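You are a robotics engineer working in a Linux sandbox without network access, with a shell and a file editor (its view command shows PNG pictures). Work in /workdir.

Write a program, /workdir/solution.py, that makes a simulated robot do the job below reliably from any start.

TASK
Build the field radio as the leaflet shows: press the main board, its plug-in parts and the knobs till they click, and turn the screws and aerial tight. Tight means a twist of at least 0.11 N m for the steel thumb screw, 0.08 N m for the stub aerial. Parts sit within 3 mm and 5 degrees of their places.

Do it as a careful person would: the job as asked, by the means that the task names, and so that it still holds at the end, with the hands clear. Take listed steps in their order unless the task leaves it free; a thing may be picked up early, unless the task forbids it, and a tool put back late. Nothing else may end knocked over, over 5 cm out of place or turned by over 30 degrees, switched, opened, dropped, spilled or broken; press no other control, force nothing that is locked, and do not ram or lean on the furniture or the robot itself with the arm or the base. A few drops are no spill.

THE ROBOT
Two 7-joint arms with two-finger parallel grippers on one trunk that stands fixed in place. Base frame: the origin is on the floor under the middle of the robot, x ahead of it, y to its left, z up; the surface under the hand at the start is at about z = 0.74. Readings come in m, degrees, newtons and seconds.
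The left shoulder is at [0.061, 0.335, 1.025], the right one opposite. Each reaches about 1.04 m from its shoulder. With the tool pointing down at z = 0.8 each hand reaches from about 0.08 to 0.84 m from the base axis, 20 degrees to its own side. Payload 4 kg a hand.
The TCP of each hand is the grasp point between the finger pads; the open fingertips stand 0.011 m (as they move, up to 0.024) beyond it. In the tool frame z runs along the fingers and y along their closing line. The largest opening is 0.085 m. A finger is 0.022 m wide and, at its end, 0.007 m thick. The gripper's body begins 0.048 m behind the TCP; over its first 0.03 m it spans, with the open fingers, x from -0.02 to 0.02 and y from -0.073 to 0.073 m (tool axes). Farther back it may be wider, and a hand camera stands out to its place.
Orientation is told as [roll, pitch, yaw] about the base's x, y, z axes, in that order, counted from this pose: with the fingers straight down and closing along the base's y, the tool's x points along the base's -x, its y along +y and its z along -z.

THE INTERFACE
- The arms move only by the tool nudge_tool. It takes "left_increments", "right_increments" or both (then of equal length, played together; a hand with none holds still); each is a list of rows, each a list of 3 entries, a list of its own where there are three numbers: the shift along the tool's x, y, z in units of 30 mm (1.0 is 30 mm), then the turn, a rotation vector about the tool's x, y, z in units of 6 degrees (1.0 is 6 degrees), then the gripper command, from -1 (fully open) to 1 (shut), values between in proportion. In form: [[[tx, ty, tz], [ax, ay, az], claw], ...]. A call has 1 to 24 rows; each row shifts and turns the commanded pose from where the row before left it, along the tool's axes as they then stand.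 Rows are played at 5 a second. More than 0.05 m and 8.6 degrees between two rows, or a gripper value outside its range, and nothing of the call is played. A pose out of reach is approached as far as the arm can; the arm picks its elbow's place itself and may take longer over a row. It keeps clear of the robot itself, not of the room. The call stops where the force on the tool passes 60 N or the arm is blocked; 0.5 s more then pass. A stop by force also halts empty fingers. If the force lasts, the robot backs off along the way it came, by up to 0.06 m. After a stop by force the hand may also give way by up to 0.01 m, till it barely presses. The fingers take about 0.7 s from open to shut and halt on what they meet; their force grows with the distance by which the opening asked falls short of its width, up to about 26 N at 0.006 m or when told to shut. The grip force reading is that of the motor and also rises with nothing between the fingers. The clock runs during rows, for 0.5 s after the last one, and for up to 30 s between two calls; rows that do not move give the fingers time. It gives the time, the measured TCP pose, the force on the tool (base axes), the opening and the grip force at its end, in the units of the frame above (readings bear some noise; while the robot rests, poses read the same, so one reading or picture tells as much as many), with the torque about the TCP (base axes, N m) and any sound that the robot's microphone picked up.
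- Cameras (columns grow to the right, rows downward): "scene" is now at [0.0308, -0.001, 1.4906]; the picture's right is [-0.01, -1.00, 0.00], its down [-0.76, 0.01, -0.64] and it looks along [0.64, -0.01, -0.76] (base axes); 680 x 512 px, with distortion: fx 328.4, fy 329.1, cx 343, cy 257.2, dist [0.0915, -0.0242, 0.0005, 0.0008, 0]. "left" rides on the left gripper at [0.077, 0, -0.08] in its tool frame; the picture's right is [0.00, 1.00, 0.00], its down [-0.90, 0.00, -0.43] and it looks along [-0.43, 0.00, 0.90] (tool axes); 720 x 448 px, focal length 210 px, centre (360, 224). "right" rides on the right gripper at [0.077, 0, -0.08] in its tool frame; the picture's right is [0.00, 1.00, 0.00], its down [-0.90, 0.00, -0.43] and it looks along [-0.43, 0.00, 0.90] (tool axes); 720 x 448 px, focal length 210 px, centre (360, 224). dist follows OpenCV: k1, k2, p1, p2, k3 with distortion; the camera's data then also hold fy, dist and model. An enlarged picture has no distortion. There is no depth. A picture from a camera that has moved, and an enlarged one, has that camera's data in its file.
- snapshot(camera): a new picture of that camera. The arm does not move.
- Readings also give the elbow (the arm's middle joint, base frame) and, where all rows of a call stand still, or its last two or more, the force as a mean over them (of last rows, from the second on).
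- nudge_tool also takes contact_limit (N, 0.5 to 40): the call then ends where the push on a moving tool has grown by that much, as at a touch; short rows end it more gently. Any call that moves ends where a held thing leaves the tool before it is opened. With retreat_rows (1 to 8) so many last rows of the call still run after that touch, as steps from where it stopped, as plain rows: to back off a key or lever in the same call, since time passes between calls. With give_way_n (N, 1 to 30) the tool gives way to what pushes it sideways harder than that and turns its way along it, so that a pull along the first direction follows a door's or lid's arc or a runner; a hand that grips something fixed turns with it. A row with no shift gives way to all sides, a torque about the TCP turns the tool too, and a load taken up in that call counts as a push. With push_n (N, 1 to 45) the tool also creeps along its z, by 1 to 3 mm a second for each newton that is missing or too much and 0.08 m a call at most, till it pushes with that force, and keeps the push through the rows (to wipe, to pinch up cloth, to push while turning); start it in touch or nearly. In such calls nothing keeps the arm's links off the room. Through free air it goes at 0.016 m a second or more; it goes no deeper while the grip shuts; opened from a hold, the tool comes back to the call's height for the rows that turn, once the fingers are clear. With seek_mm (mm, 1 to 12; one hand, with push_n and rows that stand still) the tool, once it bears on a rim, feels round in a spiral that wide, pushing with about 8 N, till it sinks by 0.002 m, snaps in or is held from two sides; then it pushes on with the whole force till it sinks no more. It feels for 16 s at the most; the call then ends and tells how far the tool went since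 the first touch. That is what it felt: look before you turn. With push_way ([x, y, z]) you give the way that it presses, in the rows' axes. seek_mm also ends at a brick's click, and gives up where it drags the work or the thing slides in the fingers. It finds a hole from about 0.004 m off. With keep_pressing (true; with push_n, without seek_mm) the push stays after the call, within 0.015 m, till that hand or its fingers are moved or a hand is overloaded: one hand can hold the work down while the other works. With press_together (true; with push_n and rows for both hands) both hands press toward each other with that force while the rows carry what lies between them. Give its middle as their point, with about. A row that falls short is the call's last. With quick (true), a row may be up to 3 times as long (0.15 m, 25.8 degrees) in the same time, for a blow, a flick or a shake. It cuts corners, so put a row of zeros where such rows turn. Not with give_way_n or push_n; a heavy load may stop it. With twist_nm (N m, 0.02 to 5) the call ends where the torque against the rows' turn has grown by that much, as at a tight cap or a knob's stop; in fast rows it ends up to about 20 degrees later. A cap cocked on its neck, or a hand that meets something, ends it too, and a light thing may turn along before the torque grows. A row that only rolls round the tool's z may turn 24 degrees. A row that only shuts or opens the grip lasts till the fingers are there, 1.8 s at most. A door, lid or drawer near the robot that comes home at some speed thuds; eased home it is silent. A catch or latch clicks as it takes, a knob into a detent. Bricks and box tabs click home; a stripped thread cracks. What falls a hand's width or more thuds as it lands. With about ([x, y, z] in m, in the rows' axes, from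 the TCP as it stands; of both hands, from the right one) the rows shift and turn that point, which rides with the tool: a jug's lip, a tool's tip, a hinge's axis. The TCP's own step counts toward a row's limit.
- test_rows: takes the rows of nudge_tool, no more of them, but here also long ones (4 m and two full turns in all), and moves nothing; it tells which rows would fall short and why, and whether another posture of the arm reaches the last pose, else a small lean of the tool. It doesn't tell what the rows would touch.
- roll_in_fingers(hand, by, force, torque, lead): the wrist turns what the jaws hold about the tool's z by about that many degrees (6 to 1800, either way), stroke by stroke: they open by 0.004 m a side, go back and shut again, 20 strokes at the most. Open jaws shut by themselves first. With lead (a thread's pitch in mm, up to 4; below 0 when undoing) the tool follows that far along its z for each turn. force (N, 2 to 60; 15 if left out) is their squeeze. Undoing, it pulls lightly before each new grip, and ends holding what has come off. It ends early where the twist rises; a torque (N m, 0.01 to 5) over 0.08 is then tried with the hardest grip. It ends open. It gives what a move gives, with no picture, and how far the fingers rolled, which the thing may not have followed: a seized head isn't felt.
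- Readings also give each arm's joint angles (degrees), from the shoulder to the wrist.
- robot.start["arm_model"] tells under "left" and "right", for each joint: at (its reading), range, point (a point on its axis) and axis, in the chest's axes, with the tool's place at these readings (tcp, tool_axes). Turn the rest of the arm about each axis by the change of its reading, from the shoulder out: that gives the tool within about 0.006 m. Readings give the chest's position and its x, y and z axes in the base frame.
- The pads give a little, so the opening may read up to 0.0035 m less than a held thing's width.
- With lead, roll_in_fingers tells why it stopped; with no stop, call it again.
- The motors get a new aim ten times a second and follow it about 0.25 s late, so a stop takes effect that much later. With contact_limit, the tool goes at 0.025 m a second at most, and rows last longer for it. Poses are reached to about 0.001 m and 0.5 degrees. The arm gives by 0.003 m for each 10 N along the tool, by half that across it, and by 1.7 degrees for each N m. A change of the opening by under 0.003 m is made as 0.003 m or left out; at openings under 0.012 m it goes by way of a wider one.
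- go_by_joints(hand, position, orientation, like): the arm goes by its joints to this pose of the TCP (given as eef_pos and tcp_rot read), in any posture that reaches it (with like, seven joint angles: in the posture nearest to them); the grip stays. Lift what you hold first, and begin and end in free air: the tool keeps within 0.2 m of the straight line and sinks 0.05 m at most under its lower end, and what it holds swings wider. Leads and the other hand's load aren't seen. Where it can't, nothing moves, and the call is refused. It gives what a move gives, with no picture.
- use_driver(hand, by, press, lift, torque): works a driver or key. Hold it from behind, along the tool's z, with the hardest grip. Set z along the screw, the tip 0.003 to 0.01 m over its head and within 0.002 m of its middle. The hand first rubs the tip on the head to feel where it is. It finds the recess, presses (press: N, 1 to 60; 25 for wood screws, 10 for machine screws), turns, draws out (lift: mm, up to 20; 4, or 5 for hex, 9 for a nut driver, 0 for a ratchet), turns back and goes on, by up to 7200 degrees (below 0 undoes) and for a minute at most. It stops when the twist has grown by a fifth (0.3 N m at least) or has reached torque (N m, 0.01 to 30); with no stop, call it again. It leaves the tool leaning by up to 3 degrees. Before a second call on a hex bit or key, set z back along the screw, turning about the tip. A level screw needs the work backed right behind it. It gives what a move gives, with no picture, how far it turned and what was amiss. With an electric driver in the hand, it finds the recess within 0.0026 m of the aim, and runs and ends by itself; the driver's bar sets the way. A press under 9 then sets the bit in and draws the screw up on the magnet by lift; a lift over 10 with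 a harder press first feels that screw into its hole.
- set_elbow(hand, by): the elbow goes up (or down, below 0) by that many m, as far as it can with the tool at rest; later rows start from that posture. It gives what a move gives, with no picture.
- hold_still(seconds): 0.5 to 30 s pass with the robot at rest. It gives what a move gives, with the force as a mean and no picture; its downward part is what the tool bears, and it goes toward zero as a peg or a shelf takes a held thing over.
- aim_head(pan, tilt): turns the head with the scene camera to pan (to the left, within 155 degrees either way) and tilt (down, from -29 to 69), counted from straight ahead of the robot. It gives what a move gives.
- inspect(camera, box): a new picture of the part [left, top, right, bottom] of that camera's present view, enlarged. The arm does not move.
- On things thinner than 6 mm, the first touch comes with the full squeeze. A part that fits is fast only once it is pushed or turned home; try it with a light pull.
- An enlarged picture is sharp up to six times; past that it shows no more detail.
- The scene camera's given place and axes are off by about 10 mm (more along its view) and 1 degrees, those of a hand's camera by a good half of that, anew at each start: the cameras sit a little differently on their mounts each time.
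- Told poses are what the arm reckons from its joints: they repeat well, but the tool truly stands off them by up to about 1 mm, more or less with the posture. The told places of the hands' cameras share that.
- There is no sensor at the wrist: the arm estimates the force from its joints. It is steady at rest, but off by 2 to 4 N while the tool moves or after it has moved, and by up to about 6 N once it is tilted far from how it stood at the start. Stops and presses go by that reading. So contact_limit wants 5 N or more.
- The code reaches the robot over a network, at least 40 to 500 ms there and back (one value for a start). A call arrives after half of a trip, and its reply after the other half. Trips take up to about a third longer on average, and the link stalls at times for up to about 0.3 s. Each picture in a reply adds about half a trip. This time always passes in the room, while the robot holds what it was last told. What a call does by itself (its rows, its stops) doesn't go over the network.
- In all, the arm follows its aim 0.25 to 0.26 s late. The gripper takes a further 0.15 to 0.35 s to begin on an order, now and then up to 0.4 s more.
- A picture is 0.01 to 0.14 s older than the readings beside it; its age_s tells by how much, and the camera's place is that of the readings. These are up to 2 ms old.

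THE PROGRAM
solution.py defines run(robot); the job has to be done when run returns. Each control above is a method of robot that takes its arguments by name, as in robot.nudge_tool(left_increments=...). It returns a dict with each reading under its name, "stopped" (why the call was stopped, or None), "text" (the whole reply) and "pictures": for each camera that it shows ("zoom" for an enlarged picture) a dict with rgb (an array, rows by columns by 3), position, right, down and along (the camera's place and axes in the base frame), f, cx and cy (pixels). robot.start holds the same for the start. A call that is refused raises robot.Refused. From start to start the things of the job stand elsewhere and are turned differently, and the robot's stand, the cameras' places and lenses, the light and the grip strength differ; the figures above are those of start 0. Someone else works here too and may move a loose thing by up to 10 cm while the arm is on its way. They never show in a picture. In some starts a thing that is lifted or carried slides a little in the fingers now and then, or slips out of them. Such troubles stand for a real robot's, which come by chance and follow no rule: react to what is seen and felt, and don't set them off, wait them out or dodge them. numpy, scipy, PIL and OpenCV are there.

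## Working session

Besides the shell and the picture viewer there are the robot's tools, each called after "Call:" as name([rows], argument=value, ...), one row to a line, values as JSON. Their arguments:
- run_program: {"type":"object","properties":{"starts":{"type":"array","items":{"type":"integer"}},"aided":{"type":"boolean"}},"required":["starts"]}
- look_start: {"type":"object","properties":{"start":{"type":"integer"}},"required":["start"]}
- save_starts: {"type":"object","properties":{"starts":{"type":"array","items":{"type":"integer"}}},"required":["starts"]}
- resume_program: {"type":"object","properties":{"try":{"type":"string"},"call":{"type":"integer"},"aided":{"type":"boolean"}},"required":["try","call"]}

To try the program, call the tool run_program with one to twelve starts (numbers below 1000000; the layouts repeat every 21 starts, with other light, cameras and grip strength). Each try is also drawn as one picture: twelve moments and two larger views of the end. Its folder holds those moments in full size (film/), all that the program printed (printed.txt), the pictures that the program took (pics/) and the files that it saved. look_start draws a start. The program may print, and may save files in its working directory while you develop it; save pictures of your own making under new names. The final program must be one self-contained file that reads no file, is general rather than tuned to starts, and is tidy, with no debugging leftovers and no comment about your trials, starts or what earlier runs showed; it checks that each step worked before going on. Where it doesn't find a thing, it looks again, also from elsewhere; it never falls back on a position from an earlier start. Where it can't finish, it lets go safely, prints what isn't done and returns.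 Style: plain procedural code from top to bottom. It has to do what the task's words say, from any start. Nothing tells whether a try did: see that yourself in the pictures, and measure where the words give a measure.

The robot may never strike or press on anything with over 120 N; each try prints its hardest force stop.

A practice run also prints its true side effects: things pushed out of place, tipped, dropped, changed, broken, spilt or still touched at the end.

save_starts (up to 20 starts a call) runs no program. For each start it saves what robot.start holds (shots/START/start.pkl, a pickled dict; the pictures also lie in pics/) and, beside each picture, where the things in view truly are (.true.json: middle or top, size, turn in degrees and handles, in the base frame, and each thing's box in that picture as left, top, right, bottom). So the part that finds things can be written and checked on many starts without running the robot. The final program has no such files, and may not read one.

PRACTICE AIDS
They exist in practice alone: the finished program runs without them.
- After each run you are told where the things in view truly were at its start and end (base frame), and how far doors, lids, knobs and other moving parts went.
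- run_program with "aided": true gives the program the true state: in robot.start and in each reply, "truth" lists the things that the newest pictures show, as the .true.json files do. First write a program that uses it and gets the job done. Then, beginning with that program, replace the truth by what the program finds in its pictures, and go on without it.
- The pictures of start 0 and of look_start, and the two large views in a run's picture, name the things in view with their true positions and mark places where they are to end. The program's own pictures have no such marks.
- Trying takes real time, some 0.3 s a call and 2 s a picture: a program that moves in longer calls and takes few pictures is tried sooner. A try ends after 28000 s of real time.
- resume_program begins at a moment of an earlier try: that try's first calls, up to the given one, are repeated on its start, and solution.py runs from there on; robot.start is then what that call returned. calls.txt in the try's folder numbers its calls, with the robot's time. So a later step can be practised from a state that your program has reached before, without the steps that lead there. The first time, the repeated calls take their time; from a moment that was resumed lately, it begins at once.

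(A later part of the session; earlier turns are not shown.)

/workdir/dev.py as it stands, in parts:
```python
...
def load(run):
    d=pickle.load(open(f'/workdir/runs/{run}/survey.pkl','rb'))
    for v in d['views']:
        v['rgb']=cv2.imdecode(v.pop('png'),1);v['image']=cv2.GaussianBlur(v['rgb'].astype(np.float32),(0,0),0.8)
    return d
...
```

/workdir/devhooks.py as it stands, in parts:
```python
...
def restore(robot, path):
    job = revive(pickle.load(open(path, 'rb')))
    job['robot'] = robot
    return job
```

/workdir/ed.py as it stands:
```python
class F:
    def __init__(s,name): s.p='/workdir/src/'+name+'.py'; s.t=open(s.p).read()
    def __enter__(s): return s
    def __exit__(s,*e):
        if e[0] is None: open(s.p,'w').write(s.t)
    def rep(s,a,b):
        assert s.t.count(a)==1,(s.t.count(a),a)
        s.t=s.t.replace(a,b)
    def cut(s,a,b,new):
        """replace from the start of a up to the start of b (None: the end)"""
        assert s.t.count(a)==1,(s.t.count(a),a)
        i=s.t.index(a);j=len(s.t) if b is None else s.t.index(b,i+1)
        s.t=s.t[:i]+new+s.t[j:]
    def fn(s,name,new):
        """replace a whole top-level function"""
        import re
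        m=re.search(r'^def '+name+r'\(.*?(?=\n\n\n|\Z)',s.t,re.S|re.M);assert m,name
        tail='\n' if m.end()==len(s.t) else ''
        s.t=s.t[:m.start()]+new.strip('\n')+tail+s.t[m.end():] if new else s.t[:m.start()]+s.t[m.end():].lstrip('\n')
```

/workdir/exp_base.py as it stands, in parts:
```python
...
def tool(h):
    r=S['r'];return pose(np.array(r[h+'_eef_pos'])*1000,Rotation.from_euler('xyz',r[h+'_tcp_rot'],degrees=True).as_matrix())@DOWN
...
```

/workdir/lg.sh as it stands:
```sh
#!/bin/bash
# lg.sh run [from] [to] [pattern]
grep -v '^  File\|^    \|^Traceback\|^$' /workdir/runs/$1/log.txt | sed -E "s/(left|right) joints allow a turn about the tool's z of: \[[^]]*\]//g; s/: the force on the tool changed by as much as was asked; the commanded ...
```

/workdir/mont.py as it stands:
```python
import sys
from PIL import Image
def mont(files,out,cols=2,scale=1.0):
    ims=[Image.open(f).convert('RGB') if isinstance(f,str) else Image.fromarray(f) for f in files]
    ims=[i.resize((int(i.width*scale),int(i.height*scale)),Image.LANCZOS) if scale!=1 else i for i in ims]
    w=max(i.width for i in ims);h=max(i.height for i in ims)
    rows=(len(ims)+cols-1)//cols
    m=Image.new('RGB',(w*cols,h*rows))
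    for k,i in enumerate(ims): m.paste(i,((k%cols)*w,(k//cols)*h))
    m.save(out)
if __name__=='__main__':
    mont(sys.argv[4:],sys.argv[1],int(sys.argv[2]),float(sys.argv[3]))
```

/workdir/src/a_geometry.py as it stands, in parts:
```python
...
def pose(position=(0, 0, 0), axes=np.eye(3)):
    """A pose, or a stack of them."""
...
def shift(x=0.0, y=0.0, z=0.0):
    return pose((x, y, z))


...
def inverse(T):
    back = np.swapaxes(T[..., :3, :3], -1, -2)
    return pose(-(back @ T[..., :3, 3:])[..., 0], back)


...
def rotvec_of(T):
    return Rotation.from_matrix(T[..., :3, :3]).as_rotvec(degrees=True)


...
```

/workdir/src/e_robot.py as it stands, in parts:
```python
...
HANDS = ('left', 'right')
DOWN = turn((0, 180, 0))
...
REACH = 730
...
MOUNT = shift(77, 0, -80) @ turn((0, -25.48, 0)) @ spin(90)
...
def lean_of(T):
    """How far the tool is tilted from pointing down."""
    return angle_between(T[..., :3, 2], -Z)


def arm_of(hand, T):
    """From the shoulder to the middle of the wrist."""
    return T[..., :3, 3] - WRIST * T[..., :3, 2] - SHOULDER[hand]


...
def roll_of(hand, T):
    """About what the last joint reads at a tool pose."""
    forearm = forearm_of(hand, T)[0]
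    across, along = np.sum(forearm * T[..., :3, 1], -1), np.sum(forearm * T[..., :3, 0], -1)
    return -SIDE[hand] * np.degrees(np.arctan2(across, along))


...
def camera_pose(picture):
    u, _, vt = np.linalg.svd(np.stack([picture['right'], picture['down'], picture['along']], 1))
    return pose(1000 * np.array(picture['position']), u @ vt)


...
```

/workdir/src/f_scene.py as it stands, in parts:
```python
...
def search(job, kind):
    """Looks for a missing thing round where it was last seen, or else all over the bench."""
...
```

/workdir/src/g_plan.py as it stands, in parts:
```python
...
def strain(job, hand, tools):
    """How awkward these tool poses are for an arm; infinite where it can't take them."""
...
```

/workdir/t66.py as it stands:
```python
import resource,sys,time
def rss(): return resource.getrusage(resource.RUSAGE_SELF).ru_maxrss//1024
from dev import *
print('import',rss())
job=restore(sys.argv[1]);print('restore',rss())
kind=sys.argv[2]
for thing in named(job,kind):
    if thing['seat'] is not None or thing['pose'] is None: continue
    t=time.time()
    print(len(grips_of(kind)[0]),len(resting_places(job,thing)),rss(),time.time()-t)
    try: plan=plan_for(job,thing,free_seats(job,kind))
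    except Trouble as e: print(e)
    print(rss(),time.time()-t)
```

```bash
cd /workdir && export OMP_NUM_THREADS=1 OPENBLAS_NUM_THREADS=1 && python - <<'E'
from ed import F
with F('g_plan') as f:
    f.rep('''def strain(job, hand, tools):
    """How awkward these tool poses are for an arm; infinite where it can't take them."""
    lean, lifted = lean_of(tools), shift(z=25) @ tools
    spare = REACH - np.linalg.norm(arm_of(hand, lifted), axis=1)
    cost = (lean / 32) ** 2 + (roll_of(hand, tools) / 150) ** 4 + 0.3 * (spare < 12) + 2.5 * (spare < 1.5)
''','''def strain(job, hand, tools, margin=0):
    """How awkward these tool poses are for an arm, the more so within a margin of its limits; infinite where it can't take them."""
    lean, roll, lifted = lean_of(tools), np.abs(roll_of(hand, tools)), shift(z=25) @ tools
    spare = REACH - np.linalg.norm(arm_of(hand, lifted), axis=1)
    cost = (lean / 32) ** 2 + (roll / 150) ** 4 + 0.3 * (spare < 12) + 2 * (np.minimum(spare, ROLL - roll) < margin)
''')
    f.rep("table[s, h, g] = strain(job, name, station @ grips[g]) +","table[s, h, g] = strain(job, name, station @ grips[g], 4) +")
with F('e_robot') as f:
    f.rep("REACH = 730\n","REACH, ROLL = 730, 152\n")
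    f.rep("(np.abs(roll_of(hand, T)) < 152)","(np.abs(roll_of(hand, T)) < ROLL)")
E
python t66.py runs/023_start30/ck/0251.pkl display;python t66.py runs/023_start30/ck/0271.pkl display;  W=200 ./lg.sh 023_start60 480 720 "route|close|pick|TROUBLE|FEED|SOUGHT|PRESSED|FELT|plug|located|set down|sits|ROLL"
```

```text
import 103
restore 134
3136 672 172 0.12405514717102051
route display 9.1 [('right', [748.0, -209.0, 753.0], 10), ('right', [714.0, -23.0, 766.0], 10)]
route display 8.3 [('right', [748.0, -209.0, 753.0], 0), ('right', [587.0, -105.0, 753.0], 0), ('right', [587.0, -105.0, 753.0], 5), ('right', [714.0, -23.0, 766.0], 5)]
197 2.7546608448028564
import 103
restore 134
3136 672 172 0.11313605308532715
route display 2.1 [('right', [587.0, -105.0, 753.0], 5), ('right', [714.0, -23.0, 766.0], 5)]
172 0.38289427757263184
[489 855s w1727] located screw 129 [553. 61. 765.] 179 False
[489 855s w1733] route screw 23.8 [(left, [592, 65, 762], 21), (left, [693, 44, 763], 0), (left, [693, 44, 763], 40), (left, [566, 36, 756], 50), (left, [566, 36, 756], 0), (left, [656, 320, 782], 0)]
[496 872s w1752] close screw 1.12 moved [-4.6 8.4 -0.6] <err [-0.6 -0.5 -0.1] tilt 90/90>
[496 872s w1758] route screw 18.7 [(left, [588, 73, 762], 15), (left, [693, 44, 763], 0), (left, [693, 44, 763], 40), (left, [566, 36, 756], 50), (left, [566, 36, 756], 0), (left, [656, 320, 782], 0)]
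[500 887s w1770] pick screw left short 0.1 width 20 19.7 lean 15.0 spare 14 off [ 0.3 0.7 -0.2 -0.4 0.2 0.1]
[502 888s w1779] route screw 15.8 [(left, [0, 0, 0], 90), (left, [582, 160, 763], 0), (right, [582, 160, 763], 40), (right, [566, 36, 756], 50), (left, [566, 36, 756], 0), (left, [656, 320, 782], 0)]
[507 897s w1789] set down, short -0.8
[509 900s w1796] route screw 10.9 [(right, [582, 159, 762], 40), (right, [566, 36, 756], 50), (left, [566, 36, 756], 0), (left, [656, 320, 782], 0)]
[516 914s w1813] close screw 1.27 moved [ 1.8 -1.7 0.8] <err [ 1.5 -1.1 0.7] tilt 90/90>
[516 914s w1815] route screw 10.5 [(right, [584, 158, 763], 40), (right, [566, 36, 756], 50), (left, [566, 36, 756], 0), (left, [656, 320, 782], 0)]
[520 925s w1827] pick screw right short -0.5 width 20 19.7 lean 40.0 spare 14 off [ 0.3 0.4 0.2 -0.3 0.3 0.2]
[522 926s w1834] route screw 17.6 [(right, [0, 0, 0], 50), (right, [584, 243, 763], 40), (right, [584, 243, 763], 40), (right, [566, 36, 756], 50), (left, [566, 36, 756], 0), (left, [656, 320, 782], 0
[527 934s w1845] set down, short -0.0
[529 937s w1853] route screw 10.6 [(right, [583, 243, 763], 40), (right, [566, 36, 756], 50), (left, [566, 36, 756], 0), (left, [656, 320, 782], 0)]
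[533 942s w1862] close screw 1.27 moved [ 1.4 -0.6 -0. ] <err [ 1. -0.1 0.7] tilt 90/90>
[533 942s w1863] route screw 10.5 [(right, [584, 243, 763], 40), (right, [566, 36, 756], 50), (left, [566, 36, 756], 0), (left, [656, 320, 782], 0)]
[537 953s w1876] pick screw right short -0.3 width 20 19.7 lean 40.0 spare 14 off [0.7 0.3 0.2 0.1 0.1 0.1]
[539 954s w1883] route screw 17.6 [(right, [0, 0, 0], 50), (right, [606, 414, 763], 40), (right, [606, 414, 763], 40), (right, [566, 36, 756], 50), (left, [566, 36, 756], 0), (left, [656, 320, 782], 0
[544 965s w1898] set down, short 0.1
[546 968s w1905] route screw 10.6 [(right, [606, 414, 763], 40), (right, [566, 36, 756], 50), (left, [566, 36, 756], 0), (left, [656, 320, 782], 0)]
[550 973s w1914] close screw 1.25 moved [-0.8 0.6 -0. ] <err [-0.2 0.2 0.8] tilt 90/90>
[550 973s w1917] route screw 10.6 [(right, [605, 415, 763], 40), (right, [566, 36, 756], 50), (left, [566, 36, 756], 0), (left, [656, 320, 782], 0)]
[554 984s w1930] pick screw right short -0.7 width 20 19.7 lean 40.0 spare 14 off [-0.1 -0.2 -0.1 -0.1 0.2 0.1]
[556 985s w1936] route screw 8.6 [(right, [0, 0, 0], 50), (right, [566, 36, 756], 50), (left, [566, 36, 756], 0), (left, [656, 320, 782], 0)]
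[564 996s w1955] FEED screw short 5.3 rim 9 lean 50.0 off [-2.7 4.1]
[566 999s w1960] route screw 0.4 [(left, [568, 28, 764], 0), (left, [656, 320, 782], 0)]
[573 1010s w1977] close screw 1.43 moved [ 0.7 -0.8 0.4] <err [0.2 0.3 0.7] tilt 1/0>
[573 1010s w1977] route screw 0.4 [(left, [568, 27, 764], 1), (left, [656, 320, 782], 0)]
[577 1019s w1986] pick screw left short 0.2 width 20 20.1 lean 1.0 spare 14 off [ 0.7 0.3 -0.5 -0.1 0.3 0.1]
[579 1021s w1989] route screw 0.3 [(left, [0, 0, 0], 0), (left, [656, 320, 782], 1)]
[587 1032s w2012] FEED screw short 5.9 rim 8.7 lean 1.0 off [0.3 0. ]
[588 1034s w2017] PRESSED screw False short 5.8
[589 1042s w2031] ROLLED screw axis off [ 1.1 -0.4 3. ] lean 1.1
[592 1045s w2035] sits screw [0.2 0.19 0.79 0.45] [-0.1 0. 5.2 -0.3 0.1 0. ] <err [-0. -0.1 -5.7] tilt 0/0>
[592 1045s w2051] route screw ROUGH [(inf, None), (np.float64(inf), np.int64(20)), (np.float64(inf), np.int64(20))] [(left, [622, -183, 778], 2), (right, [622, -183, 778], 1)]
[592 1045s w2051] route screw SHOVE [(right, np.float64(-2.0), array([486.8, -56.4, 766.3]), None)]
[599 1064s w2070] close screw 1.28 moved [-1.1 -3. 2.6] <err [-2.1 -1.6 0.9] tilt 180/180>
[599 1064s w2082] route screw 30.5 [(left, [491, -79, 765], 50), (left, [571, 180, 763], 40), (right, [571, 180, 763], 40), (right, [570, -36, 759], 50), (left, [570, -36, 759], 0), (left, [656, 120, 
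[607 1091s w2104] close screw 1.34 moved [ 1.9 0.9 -0.6] <err [-0.3 -0.7 0.3] tilt 180/180>
[607 1091s w2127] route screw 33.5 [(left, [493, -78, 765], 50), (left, [571, 180, 763], 40), (right, [571, 180, 763], 40), (right, [570, -36, 759], 50), (left, [570, -36, 759], 0), (left, [656, 120, 
[612 1112s w2145] pick screw left short 0.8 width 20 19.7 lean 50.0 spare 7 off [ 0.4 -0.2 -1.1 0.1 0.2 0.1]
[614 1114s w2152] route screw 17.7 [(left, [0, 0, 0], 130), (left, [571, 180, 763], 40), (right, [571, 180, 763], 40), (right, [570, -36, 759], 50), (left, [570, -36, 759], 0), (left, [656, 120, 783],
[620 1126s w2168] set down, short 0.6
[622 1130s w2177] route screw 10.5 [(right, [571, 180, 763], 40), (right, [570, 24, 758], 50), (left, [570, 24, 758], 0), (left, [656, 120, 783], 0)]
[630 1144s w2194] close screw 1.3 moved [-0.7 0.8 -1. ] <err [-0.5 0.8 0.3] tilt 90/90>
[630 1144s w2196] route screw 10.5 [(right, [570, 180, 762], 40), (right, [570, 24, 758], 50), (left, [570, 24, 758], 0), (left, [656, 120, 783], 0)]
[634 1154s w2206] pick screw right short 0.3 width 20 19.7 lean 40.0 spare 14 off [ 0.1 -0.1 -0.6 -0.1 0.4 -0. ]
[636 1155s w2211] route screw 8.3 [(right, [0, 0, 0], 50), (right, [570, 24, 758], 50), (left, [570, 24, 758], 0), (left, [656, 120, 783], 0)]
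[645 1167s w2232] FEED screw short 8.4 rim 9 lean 50.0 off [-3.8 3. ]
[646 1185s w2281] SOUGHT short 5.0 off [-2.9 3.5]
[648 1188s w2287] route screw 0.4 [(left, [572, 27, 761], 1), (left, [656, 120, 783], 0)]
[655 1198s w2303] close screw 0.51 moved [ -5.8 3.5 -12.8] <err [ 12.7 -31.2 -3.5] tilt 32/180>
[655 1198s w2303] TROUBLE the screw is not where it was
[674 1222s w2334] located screw 121 [610. -15. 761.] 66 False
[674 1222s w2343] route screw 27.6 [(right, [553, 61, 778], 49), (right, [683, 26, 763], 40), (left, [683, 26, 763], 40), (left, [574, 24, 756], 50), (left, [574, 24, 756], 1), (left, [656, 120, 783],
[680 1243s w2369] close screw 1.22 moved [ 2.4 -2.7 3.5] <err [ 2.1 -3.7 4.6] tilt 180/180>
[680 1243s w2371] route screw 21.1 [(right, [555, 58, 781], 40), (right, [683, 26, 763], 50), (left, [683, 26, 763], 40), (left, [574, 24, 756], 50), (left, [574, 24, 756], 1), (left, [656, 120, 783],
[683 1253s w2384] pick screw right short -0.2 width 20 19.7 lean 40.0 spare 14 off [-0. 0.1 -0.5 -0.2 0. 0. ]
[685 1255s w2392] route screw 18.7 [(right, [0, 0, 0], 140), (right, [683, 26, 763], 50), (left, [683, 26, 763], 40), (left, [574, 24, 756], 50), (left, [574, 24, 756], 1), (left, [656, 120, 783], 0)]
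[691 1266s w2414] set down, short -0.5
[693 1269s w2425] route screw 10.9 [(left, [684, 26, 762], 40), (left, [574, 24, 756], 50), (left, [574, 24, 756], 1), (left, [656, 120, 783], 0)]
[702 1289s w2453] close screw 1.26 moved [ 0.6 -0.9 0.5] <err [0.2 0.1 0.7] tilt 90/90>
[702 1289s w2455] route screw 10.5 [(left, [684, 25, 763], 40), (left, [574, 24, 756], 50), (left, [574, 24, 756], 1), (left, [656, 120, 783], 0)]
[706 1299s w2467] pick screw left short 0.7 width 20 19.7 lean 40.0 spare 14 off [ 0. 0.1 -0.9 -0.1 -0.1 0.3]
[708 1301s w2473] route screw 8.3 [(left, [0, 0, 0], 50), (left, [574, 24, 756], 50), (left, [574, 24, 756], 1), (left, [656, 120, 783], 0)]
[717 1314s w2502] FEED screw short 8.4 rim 9 lean 50.0 off [0.7 1.2]
[718 1317s w2511] SOUGHT short -0.1 off [0.5 1.3]
[720 1320s w2516] route screw 0.4 [(left, [568, 34, 755], 1), (left, [656, 120, 783], 0)]
```

```bash
cd /workdir && W=250 ./lg.sh 023_start60 556 567; W=250 ./lg.sh 023_start60 636 649; grep -n "" runs/023_start60/texts.txt | sed -n 1,3p | cut -c1-300
```

```text
[556 985s w1934] held screw [0. 0.] 0.74 0.74 [-0.2 -0. -0.1 0.1 0.1 -0.1] <err [-0.4 0. 0.4] tilt 90/90>
[556 985s w1934] == screw cpu 303
[556 985s w1936] route screw 8.6 [(right, [0, 0, 0], 50), (right, [566, 36, 756], 50), (left, [566, 36, 756], 0), (left, [656, 320, 782], 0)]
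[559 991s w1945] held screw [0. 0.] 0.85 0.85 [ 0. 0. 0. 0.1 -0.1 -0.1] <err [ 2.6 -3.9 3.8] tilt 0/0>
[560 991s w1947] bar 0.79 [ 5.6 -11.8 0.7 -0.1 -0.2 -0.4] at [572.2 -65.7 753.4]
[562 993s w1950] held screw [0. 0.] 0.82 0.82 [-0. 0.1 -0. 0. -0. -0. ] <err [ 2.6 -3. 4.2] tilt 0/0>
[563 993s w1952] bar 0.7 [-2.2 -0.2 2.9 -0. -0. 0.2] at [570. -65.9 755.5]
[564 996s w1955] FEED screw short 5.3 rim 9 lean 50.0 off [-2.7 4.1]
[566 999s w1960] == screw cpu 306
[566 999s w1960] route screw 0.4 [(left, [568, 28, 764], 0), (left, [656, 320, 782], 0)]
[636 1155s w2209] held screw [ 0. -1.2] 0.47 0.74 [-0.6 0.1 -0.5 0. -0. -0. ] <err [-0.3 0.1 -0. ] tilt 90/90>
[636 1155s w2209] == screw cpu 364
[636 1155s w2211] route screw 8.3 [(right, [0, 0, 0], 50), (right, [570, 24, 758], 50), (left, [570, 24, 758], 0), (left, [656, 120, 783], 0)]
[639 1162s w2220] set_elbow {hand: right, by: 0.03} right [557.4 31.1 839.6] F [-1.2 0.4 -0.8] w 19.7 | 
[640 1162s w2221] held screw [0. 0.] 0.81 0.81 [ 0. 0. 0. 0. -0.1 -0. ] <err [ 3.3 -2.9 4. ] tilt 0/0>
[641 1162s w2223] bar 0.81 [ 3.6 -0.4 0.4 0.1 -0.4 0.1] at [573.5 -66.3 753.1]
[643 1164s w2226] held screw [0. 0.] 0.81 0.81 [-0. 0. -0. 0. -0.1 -0. ] <err [ 2.8 -2.4 4. ] tilt 1/1>
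[644 1164s w2228] bar 0.59 [ 0.4 0. 0.1 -0.1 -0.6 -0.2] at [574. -66.2 752.8]
[645 1167s w2232] FEED screw short 8.4 rim 9 lean 50.0 off [-3.8 3. ]
[646 1185s w2281] {push_n: 10, seek_mm: 3} right [557.9 34.9 792.5] F [3.2 4.1 8.2] w 19.7 | the right tool went since the first touch: [0.00, 0.00, -0.00]
[646 1185s w2281] SOUGHT short 5.0 off [-2.9 3.5]
[648 1188s w2287] == screw cpu 367
[648 1188s w2287] route screw 0.4 [(left, [572, 27, 761], 1), (left, [656, 120, 783], 0)]
1:1 test_rows {} every row is in reach
2:2 nudge_tool {} time: 8.3
3:left_eef_pos: [0.4755, 0.2628, 1.0478]
```

```bash
cd /workdir && export OMP_NUM_THREADS=1 OPENBLAS_NUM_THREADS=1 && python - <<'E'
from dev import *
job=restore('runs/023_start60/ck/0566.pkl')
o=np.array(job['lens']['right']['offsets']); print(len(o),np.median(o,0).round(1)); print(o[-12:].round(1))
E
awk '/^557 /,/^565 /' runs/023_start60/texts.txt | grep -E "^[0-9]+ |right_eef|right_tcp|right_joint|right_contact|right_elbow|right joints|stopp" | cut -c1-170; cat devhooks.py | head -70
```

```text
53 [ 2.2  1.  -4.5]
[[ 3.  -0.1 -4.9]
 [ 2.4  0.2 -4.9]
 [ 3.2 -0.4 -4.3]
 [ 3.1  0.2 -4.7]
 [ 2.2  1.2 -4.5]
 [ 2.2  1.  -4.8]
 [ 1.9  1.3 -4.7]
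 [ 2.2  1.4 -5. ]
 [ 5.4 -3.5 -0.6]
 [ 2.2  1.1 -4.5]
 [ 5.2 -3.2 -0.6]
 [ 2.2  1.2 -4.2]]
557 test_rows {} every row is in reach
558 nudge_tool {} time: 991.0
right_eef_pos: [0.557, 0.047, 0.8376]
right_tcp_rot: [0.0, -49.9, -44.8]
right_contact_force: [-1.2, 2.5, -0.1]
right_joint angles: [53.5, 64.1, -12.3, 60.6, 59.2, 82.7, 51.7]
right_elbow: [0.289, -0.0302, 1.2099]
right joints allow a turn about the tool's z of: [280.0, -120.0]
559 inspect {'camera': 'right', 'box': [295, 216, 415, 291]} 5.97 times; it has an f, cx and cy of its own
560 inspect {'camera': 'right', 'box': [192, 19, 519, 222]} 2.20 times; it has an f, cx and cy of its own
561 nudge_tool {} time: 993.3
right_eef_pos: [0.5592, 0.0386, 0.798]
right_tcp_rot: [0.1, -49.8, -45.4]
right_contact_force: [-1.3, 0.7, -2.9]
right_joint angles: [53.1, 67.1, -11.4, 61.7, 59.7, 79.8, 48.5]
right_elbow: [0.297, -0.0239, 1.1889]
right joints allow a turn about the tool's z of: [280.0, -130.0]
562 inspect {'camera': 'right', 'box': [295, 216, 415, 291]} 5.97 times; it has an f, cx and cy of its own
563 inspect {'camera': 'right', 'box': [231, 107, 481, 263]} 2.87 times; it has an f, cx and cy of its own
564 nudge_tool {'contact_limit': 6} time: 996.1
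right_eef_pos: [0.5571, 0.0385, 0.796]
right_tcp_rot: [0.1, -49.8, -45.4]
right_contact_force: [-1.0, 0.9, -0.3]
right_joint angles: [53.3, 67.2, -11.4, 62.2, 59.7, 79.6, 48.1]
right_elbow: [0.296, -0.0229, 1.1892]
right joints allow a turn about the tool's z of: [280.0, -130.0]
stopped in row 4 (right hand): the force on the tool changed by as much as was asked; the commanded pose now lies on the row's line, as far along as the tool got
565 nudge_tool {} time: 997.4


# DEV HOOKS
import pickle, os, time, zlib, traceback
np.set_printoptions(precision=2, suppress=True, linewidth=250)
DEV = {'calls': 0, 'n': 0, 'time': 0, 'truth': [], 'cpu': time.process_time(), 'wall': time.time()}
START = int(os.getcwd().split('start')[-1].split('_')[0]) if 'start' in os.getcwd() else -1
def log(*a):
    with open('log.txt', 'a') as f: print(f"[{DEV['calls']} {DEV['time']:.0f}s w{time.time() - DEV['wall']:.0f}]", *a, file=f)
def six_of(D, at):
    return np.r_[apply(D, at) - at, rotvec_of(D)].round(1)
def keep(tag, views, **data):
    DEV['n'] += 1
    os.makedirs('k', exist_ok=True)
    vs = [{**{a: b for a, b in v.items() if a not in ('image', 'rgb', 'colours', 'around', 'mask', 'load', 'screens')}, 'png': cv2.imencode('.jpg', v['rgb'], [cv2.IMWRITE_JPEG_QUALITY, 98, cv2.IMWRITE_JPEG_SAMPLING_FACTOR, cv2.IMWRITE_JPEG_SAMPLING_FACTOR_444])[1],
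           'mask': cv2.imencode('.png', v['mask'])[1], 'load': v['load'] and (v['load'][0]['kind'], v['load'][1])} for v in views]
    pickle.dump(dict(views=vs, truth=DEV['truth'], **data), open(f"k/{DEV['calls']:04d}_{tag}_{data.get('kind', '')}.pkl", 'wb'))
def trace(job, name, arguments, reply):
    DEV['calls'] += 1
    DEV['time'] = reply.get('time', DEV['time'])
    if reply.get('pictures') and 'truth' in reply: DEV['truth'] = reply['truth']
    options = {k: v for k, v in arguments.items() if not k.endswith('increments') and k != 'push_way'}
    with open('texts.txt', 'a') as f: print(DEV['calls'], name, options, reply['text'], file=f)
    if name in ('inspect', 'snapshot'): return
    if name == 'test_rows':
        if 'every row' not in reply['text']: log('test_rows', reply['text'][:300].replace('\n', ' '))
        return
    extra = [l for l in reply['text'].split('\n') if not re.match(r'(time|left_|right_|chest|head pan|truth|left joints|right joints)', l)]
    if (options and list(options) != ['contact_limit']) or (reply['stopped'] and 'as much as was asked' not in reply['text']) or 'heard' in reply['text']:
        hand = arguments.get('hand') or ('left' if 'left_increments' in arguments else 'right')
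        log(' ', name, options, hand, (1000 * np.array(reply[hand + '_eef_pos'])).round(1), 'F', np.array(reply[hand + '_contact_force']), 'w', round(1000 * reply[hand + '_gripper_width'], 1), '|', ' '.join(extra)[:400])
def versus(kind, T):
    m = MODELS[kind]; c = apply(T, m['middle'] - (0, 0, 2 * (kind == 'lid')))
    ts = [t for t in DEV['truth'] if kind in t['name'] and 'centre' in t]
    if not ts: return ''
    t = min(ts, key=lambda t: np.linalg.norm(1000 * np.array(t['centre']) - c))
    yaw = np.degrees(np.arctan2(T[1, 0], T[0, 0])); period = 360 / m['fold']
    dyaw = '' if m['fold'] == ROUND or t.get('tilt', 0) > 45 else f" yaw {(yaw - t['yaw'] + period / 2) % period - period / 2:.0f}"
    return f"<err {(c - 1000 * np.array(t['centre'])).round(1)}{dyaw} tilt {angle_between(T[:3, 2], Z):.0f}/{t.get('tilt')}>"
def state_of(job):
    things = [{k: v for k, v in t.items() if k not in ('model', 'imprint')} for t in job['things']]
    held = {h: v and ([t is v[0] for t in job['things']].index(True), v[1]) for h, v in job['held'].items()}
    big = ('ground', 'bench', 'bare mat')
    state = {k: v for k, v in job.items() if k not in ('robot', 'things', 'padded relief', 'held', 'dbg', 'radio', 'at work') + big}
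    state['now'] = {k: v for k, v in job['now'].items() if k not in ('pictures', 'text')}
    return state, things, held, DEV['calls'], zlib.compress(pickle.dumps({k: job[k] for k in big}), 1)
def checkpoint(job, tag=''):
    os.makedirs('ck', exist_ok=True)
    pickle.dump(state_of(job), open(f"ck/{DEV['calls']:04d}.pkl", 'wb'))
    log('==', tag, 'cpu', round(time.process_time() - DEV['cpu']))
def revive(state):
    job, things, held, DEV['calls'], blob = state
    job.update(pickle.loads(zlib.decompress(blob)))
    job.update(things=[{**new_thing(t['kind'], t['pose']), **t} for t in things])
    job['held'] = {h: v and (job['things'][v[0]], v[1]) for h, v in held.items()}
    job['at work'] = None
    for k, v in {'click': False, 'vain searches': 0, 'spoilt': []}.items(): job.setdefault(k, v)
    update_radio(job)
    return job
def restore(robot, path):
    job = revive(pickle.load(open(path, 'rb')))
    job['robot'] = robot
    return job
```

```bash
cd /workdir && export OMP_NUM_THREADS=1 OPENBLAS_NUM_THREADS=1 && ls runs/023_start60/pics | head -8; ls runs/023_start60/pics | wc -l; cat runs/023_start60/pics/$(ls runs/023_start60/pics | grep json | sed -n 10p); echo; head -5 runs/023_start60/calls.txt | cut -c1-200
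```

```text
000_left.json
000_left.png
000_right.json
000_right.png
000_scene.json
000_scene.png
006_zoom.json
006_zoom.png
556
{"position": [0.537, 0.1687, 1.0369], "right": [1.0, 0.0008, -0.0029], "down": [0.0019, -0.9026, 0.4304], "along": [-0.0022, -0.4304, -0.9026], "f": 540.7, "cx": -206.9, "cy": 437.7, "age_s": 0.046}
1 4.7 s test_rows
2 8.3 s nudge_tool
3 8.5 s test_rows
4 11.6 s nudge_tool
5 11.8 s inspect
```

```bash
cd /workdir && export OMP_NUM_THREADS=1 OPENBLAS_NUM_THREADS=1 && ls runs/023_start60/pics | sed -n 7,20p | tr '\n' ' '; grep -E "^[0-9]+ (inspect|snapshot)" runs/023_start60/texts.txt | head -8 | cut -c1-80; cat > t82.py <<'E'
from dev import *
import json,sys,re
def data(run):
    txt=open(f'runs/{run}/texts.txt').read(); out={'left':[],'right':[]}; tool={}
    for blk in re.split(r'\n(?=\d+ [a-z_]+ \{)',txt):
        n,name=blk.split(' ',2)[:2]
        for h in HANDS:
            p=re.search(h+r'_eef_pos: (\[.*\])',blk); r=re.search(h+r'_tcp_rot: (\[.*\])',blk)
            if p: tool[h]=pose(1000*np.array(eval(p.group(1))),Rotation.from_euler('xyz',eval(r.group(1)),degrees=True).as_matrix())@DOWN
        if name=='inspect':
            h='left' if "'left'" in blk else 'right'
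            f=f'runs/{run}/pics/{int(n)+1:03d}_zoom.json'
            f=f if OFF else f'runs/{run}/pics/{int(n):03d}_zoom.json'
            if os.path.exists(f): out[h].append((int(n),tool[h],camera_pose(json.load(open(f)))))
    return out
OFF=1
if __name__=='__main__':
  for run in sys.argv[1:]:
    for h,L in data(run).items():
        T=np.array([l[1] for l in L]); C=np.array([l[2] for l in L])
        E=C@inverse(MOUNT); d=E[:,:3,3]-T[:,:3,3]; rb=rotvec_of(E@inverse(T)); rt=rotvec_of(inverse(T)@E)
        A=np.concatenate([np.tile(np.eye(3),(len(T),1,1)),T[:,:3,:3]],2).reshape(-1,6)
        x=np.linalg.lstsq(A,d.ravel(),rcond=None)[0]; res=(d.ravel()-A@x).reshape(-1,3)
        y=np.linalg.lstsq(A,rb.ravel(),rcond=None)[0]; rr=(rb.ravel()-A@y).reshape(-1,3)
        r0=np.linalg.norm(d-np.median(d,0),axis=1)
        print(run,h,len(L),'median resid',np.percentile(r0,[50,90,100]).round(1),'fit base/tool',x.round(1),'res',np.percentile(np.linalg.norm(res,axis=1),[50,90,100]).round(1),'rot',y.round(2),np.percentile(np.linalg.norm(rr,axis=1),[50,90,100]).round(2))
E
python t82.py 023_start60 023_start30 023_start22
```

```text
006_zoom.json 006_zoom.png 010_zoom.json 010_zoom.png 011_zoom.json 011_zoom.png 014_zoom.json 014_zoom.png 015_left.json 015_left.png 019_zoom.json 019_zoom.png 020_zoom.json 020_zoom.png 5 inspect {'camera': 'left', 'box': [172, 83, 549, 318]} 1.91 times; it has an f
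8 inspect {'camera': 'left', 'box': [293, 41, 529, 188]} 3.05 times; it has an f
9 inspect {'camera': 'left', 'box': [188, 212, 532, 426]} 2.09 times; it has an 
12 inspect {'camera': 'left', 'box': [170, 85, 547, 319]} 1.91 times; it has an 
13 snapshot {'camera': 'left'} taken
16 inspect {'camera': 'left', 'box': [264, 54, 544, 228]} 2.57 times; it has an 
17 inspect {'camera': 'left', 'box': [442, 54, 720, 228]} 2.57 times; it has an 
20 inspect {'camera': 'left', 'box': [265, 52, 546, 227]} 2.56 times; it has an 
023_start60 left 58 median resid [211.3 333.4 509.6] fit base/tool [-24.   17.1  26.7  19.   52.8  34.5] res [169.4 353.1 499.9] rot [ 3.02  1.77 11.51 -2.77  7.59 -6.72] [ 44.5  130.55 171.74]
023_start60 right 21 median resid [220.9 367.3 376.9] fit base/tool [ 28.3 138.4 -14.2 -48.  -31.9 -31.1] res [232.5 322.8 369.6] rot [ -8.76 -13.75  -5.31   2.21  -1.86  18.67] [ 77.43 147.23 175.54]
023_start30 left 32 median resid [216.2 357.9 520. ] fit base/tool [  -6.9  -51.6 -119.6   52.2   11.4 -127.1] res [205.1 323.6 485.7] rot [ 5.34  1.22 -6.93  5.42  0.34 -4.72] [ 61.   124.62 177.86]
023_start30 right 36 median resid [199.7 393.7 469.8] fit base/tool [-13.4  79.9 103.4   8.5  26.4 112.9] res [202.5 346.2 422.5] rot [ -2.79   7.07 -13.41  -0.14   1.93  -1.86] [ 64.84 130.21 152.92]
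023_start22 left 28 median resid [220.1 398.6 540.1] fit base/tool [-46.2  48.1 148.6  51.1 -29.2 165.6] res [215.5 354.1 485.1] rot [10.23 -0.37 10.25  5.24  5.    8.56] [ 42.9  148.99 172.91]
023_start22 right 27 median resid [191.4 333.9 416.5] fit base/tool [-63.5  95.9 -34.2  51.8  14.7 -31.3] res [170.8 353.8 355.4] rot [ -0.4    3.97 -26.22   7.74  -2.53  -4.71] [ 68.03 132.2  198.47]
```

```bash
cd /workdir && export OMP_NUM_THREADS=1 OPENBLAS_NUM_THREADS=1 && python - <<'E'
s=open('t82.py').read()
s=s.replace("tool={}\n","tool={}\n    fs=iter(sorted(glob.glob(f'runs/{run}/pics/*_zoom.json'),key=lambda f:int(os.path.basename(f).split('_')[0])))\n")
s=s.replace("""            f=f'runs/{run}/pics/{int(n)+1:03d}_zoom.json'
            f=f if OFF else f'runs/{run}/pics/{int(n):03d}_zoom.json'
""","            f=next(fs,'')\n")
open('t82.py','w').write(s)
E
python t82.py 023_start60 023_start30 023_start22 023_start27 023_start28 023_start34
```

```text
023_start60 left 190 median resid [0.4 1.1 5. ] fit base/tool [-0.7 -0.7 -0.2 -0.   0.1  0.1] res [0.4 1.1 4.8] rot [-0.05 -0.07  0.05 -0.01  0.01  0.02] [0.07 0.21 0.43]
023_start60 right 83 median resid [2.  6.  6.5] fit base/tool [ 1.6  0.1  0.3 -2.3  0.   4.7] res [0.4 0.8 5.4] rot [-0.06 -0.08  0.03  0.   -0.01  0.01] [0.06 0.15 0.48]
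023_start30 left 116 median resid [0.5 1.3 3.7] fit base/tool [-0.2 -1.  -0.1 -0.2 -0.2 -0.1] res [0.5 1.2 3.6] rot [ 0.    0.01 -0.1  -0.   -0.01 -0.04] [0.09 0.27 0.43]
023_start30 right 166 median resid [0.5 1.1 4.4] fit base/tool [ 0.8  1.1  0.2 -0.1 -0.   0.2] res [0.4 1.2 4.2] rot [-0.    0.03 -0.06 -0.01  0.02  0.01] [0.08 0.24 0.4 ]
023_start22 left 101 median resid [0.4 1.  3.6] fit base/tool [ 0.2  0.9  0.2 -0.1 -0.1  0.3] res [0.4 1.  3.4] rot [ 0.05  0.03 -0.23  0.    0.   -0.09] [0.08 0.17 0.25]
023_start22 right 103 median resid [0.4 1.1 2.9] fit base/tool [-1.  -0.9  0.3 -0.1 -0.3  0.2] res [0.4 1.  2.7] rot [ 0.02  0.03 -0.14  0.   -0.01  0.02] [0.07 0.17 0.36]
023_start27 left 185 median resid [0.5 1.9 3.8] fit base/tool [ 0.2  1.2 -0.1 -0.1  0.1  0.1] res [0.5 1.8 3.6] rot [ 0.09  0.05 -0.01  0.01 -0.   -0.02] [0.08 0.24 0.38]
023_start27 right 36 median resid [0.4 1.2 1.5] fit base/tool [-1.3 -1.1  0.3 -0.2 -0.   0.1] res [0.4 1.1 1.6] rot [ 0.16  0.03 -0.07 -0.04  0.   -0.1 ] [0.1  0.21 0.32]
023_start28 left 119 median resid [0.4 1.1 2.9] fit base/tool [-0.1  0.6  0.  -0.1  0.   0.2] res [0.4 1.1 2.9] rot [-0.03 -0.11 -0.02 -0.    0.02 -0.04] [0.09 0.21 0.43]
023_start28 right 148 median resid [0.5 1.5 6. ] fit base/tool [-0.  -1.2 -0.1 -0.2 -0.1  0. ] res [0.6 1.4 5.7] rot [-0.07 -0.11  0.06  0.03 -0.01  0.04] [0.1  0.28 0.39]
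023_start34 left 133 median resid [0.6 1.4 3.3] fit base/tool [-0.9  0.6  0.  -0.1  0.   0.2] res [0.5 1.5 3.2] rot [ 0.04 -0.03  0.03  0.01  0.01 -0.03] [0.12 0.25 0.47]
023_start34 right 103 median resid [0.5 1.4 3.8] fit base/tool [ 0.8 -1.2  0.  -0.1  0.1 -0.1] res [0.5 1.7 3.6] rot [ 0.03 -0.03  0.12  0.    0.01  0.08] [0.09 0.24 0.52]
```

```bash
cd /workdir && export OMP_NUM_THREADS=1 OPENBLAS_NUM_THREADS=1 && python - <<'E'
from dev import *
import pickle
for f in sorted(glob.glob('shots/*/start.pkl'),key=lambda f:int(f.split('/')[1])):
    s=pickle.load(open(f,'rb')); out=[]
    for h in HANDS:
        T=pose(1000*np.array(s[h+'_eef_pos']),Rotation.from_euler('xyz',s[h+'_tcp_rot'],degrees=True).as_matrix())@DOWN
        C=camera_pose(s['pictures'][h]); E=inverse(T@MOUNT)@C
        out.append((E[:3,3].round(1),rotvec_of(E).round(1),s['pictures'][h]['f']))
    big=max(np.linalg.norm(o[0]) for o in out)>2.2 or max(np.abs(o[1]).max() for o in out)>0.4
    if big or int(f.split('/')[1])<3: print(f.split('/')[1],*[f'{o[0]} {o[1]} f {o[2]}' for o in out])
print(len(glob.glob('shots/*/start.pkl')))
E
python t82.py $(ls runs | grep -E "^0(15|19|20|23)") | awk '{print}' | sed -E 's/median resid.*fit base.tool//; s/rot.*//' | awk -F'[][]' '{split($2,a," "); if (a[4]^2+a[5]^2+a[6]^2>0.6) print}'
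```

```text
0 [0.9 0.1 0.1] [-0.   0.1  0. ] f 210.0 [-1.2 -0.7 -0.7] [-0.   0.1 -0. ] f 210.0
1 [-1.  -0.1  0. ] [-0.   0.1 -0.1] f 210.0 [ 1.3  0.9 -0.1] [ 0.   0.1 -0. ] f 210.0
2 [-0.1 -0.9 -0.4] [ 0.   0.1 -0.1] f 210.0 [-1.   1.4  0.2] [ 0.  0. -0.] f 210.0
80Traceback (most recent call last):
  File "/workdir/t82.py", line 21, in <module>
    E=C@inverse(MOUNT); d=E[:,:3,3]-T[:,:3,3]; rb=rotvec_of(E@inverse(T)); rt=rotvec_of(inverse(T)@E)
      ~^~~~~~~~~~~~~~~
ValueError: matmul: Input operand 1 has a mismatch in its core dimension 0, with gufunc signature (n?,k),(k,m?)->(n?,m?) (size 4 is different from 0)
```

```bash
cd /workdir && export OMP_NUM_THREADS=1 OPENBLAS_NUM_THREADS=1 && python - <<'E'
from t82 import *
L=data('023_start60')['right']
print(open('runs/023_start60/pics/000_right.json').read())
for n,T,C in L[:10]+L[10::6]:
    E=inverse(T@MOUNT)@C
    print(n,E[:3,3].round(1),rotvec_of(E).round(1),round(float(lean_of(T))),end=' | ')
print()
for run in sorted(os.listdir('runs')):
    if run[:3] not in ('015','019','020','023','013','014'): continue
    try: D=data(run)
    except Exception as e: continue
    for h,L in D.items():
        if len(L)<8: continue
        T=np.array([l[1] for l in L]); C=np.array([l[2] for l in L])
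        z=np.median((inverse(T@MOUNT)@C)[:,:3,3],0)
        if abs(z[2])>1.2: print(run,h,z.round(1))
E
W=400 ./lg.sh 023_start60 0 75 "calibrated|\(case" | cut -c1-120; grep -o "array(\[[^]]*\]), array(\[[^]]*\])" runs/023_start*/log.txt | cut -c1-160
```

```text
{"position": [0.4524, -0.1368, 1.1077], "right": [0.0002, 1.0, -0.0011], "down": [0.902, 0.0003, 0.4317], "along": [0.4317, -0.0011, -0.902], "f": 210.0, "cx": 360.0, "cy": 224.0, "age_s": 0.048}
50 [1.  0.8 5.8] [-0.1  0.  -0.1] 30 | 53 [-0.6 -1.6  5.1] [ 0.1  0.  -0.1] 20 | 54 [-0.6 -1.7  5.6] [ 0.1  0.1 -0.1] 20 | 57 [-1.  -0.9  4.8] [0.1 0.1 0. ] 15 | 61 [-1.4  0.4  4.9] [ 0.1 -0.  -0.1] 0 | 62 [-1.4  0.4  4.9] [ 0.1 -0.  -0.1] 0 | 65 [-1.7  0.3  4.8] [ 0.3 -0.   0. ] 0 | 66 [-2.   0.8  5.1] [0.4 0.  0. ] 0 | 69 [-1.  -0.2  5.6] [-0.  -0.1 -0.1] 15 | 70 [-1.   0.2  5.4] [-0.1 -0.2 -0.1] 15 | 129 [-1.1 -0.9  4.5] [0.1 0.  0. ] 6 | 188 [ 0.7 -1.1  4.6] [-0.   0.1 -0. ] 20 | 399 [-1.5  0.1  5.1] [ 0.   0.1 -0. ] 50 | 447 [-1.8  0.8  3.9] [ 0.1 -0.  -0.1] 30 | 488 [-1.5 -0.4  6.4] [-0.1  0.  -0.1] 15 | 531 [-0.4 -0.9  5.3] [ 0.1  0.1 -0. ] 40 | 556 [ 1.  -1.   5.4] [-0.   0.1 -0. ] 40 | 599 [ 0.3 -1.   3.9] [ 0.2  0.  -0. ] 0 | 643 [ 0.1 -0.   6.3] [-0.1  0.1 -0.1] 50 | 678 [1.  0.5 6. ] [-0.1 -0.1  0. ] 49 | 755 [1.1 0.7 6.1] [-0.2  0.  -0. ] 36 | 799 [ 0.3 -1.4  4.4] [0.1 0.1 0. ] 20 | 818 [ 0.7 -1.4  4.4] [ 0.   0.1 -0. ] 21 | 
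023_start60 right [ 0.2 -0.4  5. ]
[12 19s w49] calibrated [np.float64(0.64), np.float64(0.77), np.float64(0.81)] [np.float64(0.67), np.float64(0.81), np.f
[57 70s w145] calibrated [np.float64(0.48), np.float64(0.44), np.float64(0.37)] [np.float64(0.74), np.float64(0.81), np.
[70 85s w337] [(case, [704, 220, 778]), (lid, [770, 499, 783]), (board, [645, 494, 772]), (bar, [566, -55, 756]), (tuner
runs/023_start22/log.txt:array([-1. , -1.2,  2.9, -0.1,  0.3, -0.3]), array([-3.6,  5. , -0.5,  0.3, -0.2,  0.1])
runs/023_start26/log.txt:array([-4.6,  3. ,  3.7, -0.7, -0.2, -0.1]), array([ 3.4,  2.9,  0.4,  0.4, -0.4,  0.4])
runs/023_start27/log.txt:array([-2.6,  1. ,  5.3,  0.3,  0.9, -0.3]), array([ 0.2, -2.2,  9.9,  0. , -0.1,  0.7])
runs/023_start27/log.txt:array([566.8, -86.2, 789. ]), array([14.06, -3.77,  0.  ])
runs/023_start27/log.txt:array([565.8, -86.2, 789. ]), array([13.23, -3.55,  0.  ])
runs/023_start28/log.txt:array([-4.4, -5.5,  2. ,  0. , -0.1,  0. ]), array([-1.1,  1.4, -6.5,  0.3,  0.4,  0.8])
runs/023_start28/log.txt:array([524.6, -10.8, 779.2]), array([-17.76,   0.  ,   0.  ])
runs/023_start30/log.txt:array([-2. , -3.5,  0.6,  0.2,  0.1,  0.5]), array([ 2.5, -0.9, -1.3,  0.6, -0.4,  0.2])
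runs/023_start34/log.txt:array([-3.3,  5.9, -3. , -0.9,  0.5, -0.6]), array([ 3.4,  0.3, 13.2,  0.2, -0.7, -0. ])
runs/023_start37/log.txt:array([-0.5,  4.6, 13.8,  0.5,  0.3, -0.3]), array([ 0.4, -4.7,  4.2, -0. , -0.2, -0. ])
runs/023_start60/log.txt:array([-3.5, -1.8,  8. , -0.4,  0.4,  0.2]), array([  5. ,   0.1, -14.5,   0.6,  -0.6,  -0. ])
```

Call:
save_starts(starts=[60])

```text
shots/60: start.pkl, pics/000_scene.true.json, pics/000_right.true.json, pics/000_left.true.json
```

```bash
cd /workdir && export OMP_NUM_THREADS=1 OPENBLAS_NUM_THREADS=1 && python - <<'E'
from dev import *
import pickle
R=[]
for f in sorted(glob.glob('shots/*/start.pkl'),key=lambda f:int(f.split('/')[1])):
    s=pickle.load(open(f,'rb')); out=[]
    for h in HANDS:
        T=pose(1000*np.array(s[h+'_eef_pos']),Rotation.from_euler('xyz',s[h+'_tcp_rot'],degrees=True).as_matrix())@DOWN
        C=camera_pose(s['pictures'][h]); a=(C-T@MOUNT)[2,3]/C[2,2]; R.append(a)
        if abs(a)>0.8: print(f,h,a)
print(np.percentile(R,[0,5,50,95,99]).round(2))
E
grep -n "MOUNT\b" src/*.py | cut -c1-160; grep -n "lens" dev.py
```

```text
shots/60/start.pkl right 4.545386888998843
shots/1026/start.pkl left 0.9967398760342405
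[-0.7  -0.55 -0.06  0.22  0.79]
src/e_robot.py:12:MOUNT = shift(77, 0, -80) @ turn((0, -25.48, 0)) @ spin(90)
src/e_robot.py:265:    return {'pose': T @ MOUNT @ lens['error'], 'f': lens['f'], 'centre': lens['centre']}
src/e_robot.py:273:    lens, tool = job['lens'][hand], camera_pose(shot) @ inverse(MOUNT)
src/e_robot.py:276:    view = {'hand': hand, 'tool': tool, 'pose': tool @ MOUNT @ lens['error'], 'f': shot['f'], 'cast': lens['cast'],
src/e_robot.py:306:    T = pose(eye - apply(ATTITUDES, MOUNT[:3, 3])) @ ATTITUDES
src/e_robot.py:307:    seen = apply(inverse(T @ MOUNT), points)
src/f_scene.py:185:    return {**view, 'pose': view['tool'] @ MOUNT @ error}
src/f_scene.py:247:    travel(job, hand, pose(eye - apply(axes, MOUNT[:3, 3])) @ axes)
src/h_job.py:23:    across, down, ahead = apply(inverse(tools @ MOUNT), target).T
src/h_job.py:24:    sights = apply(tools, MOUNT[:3, 3]) - target
```

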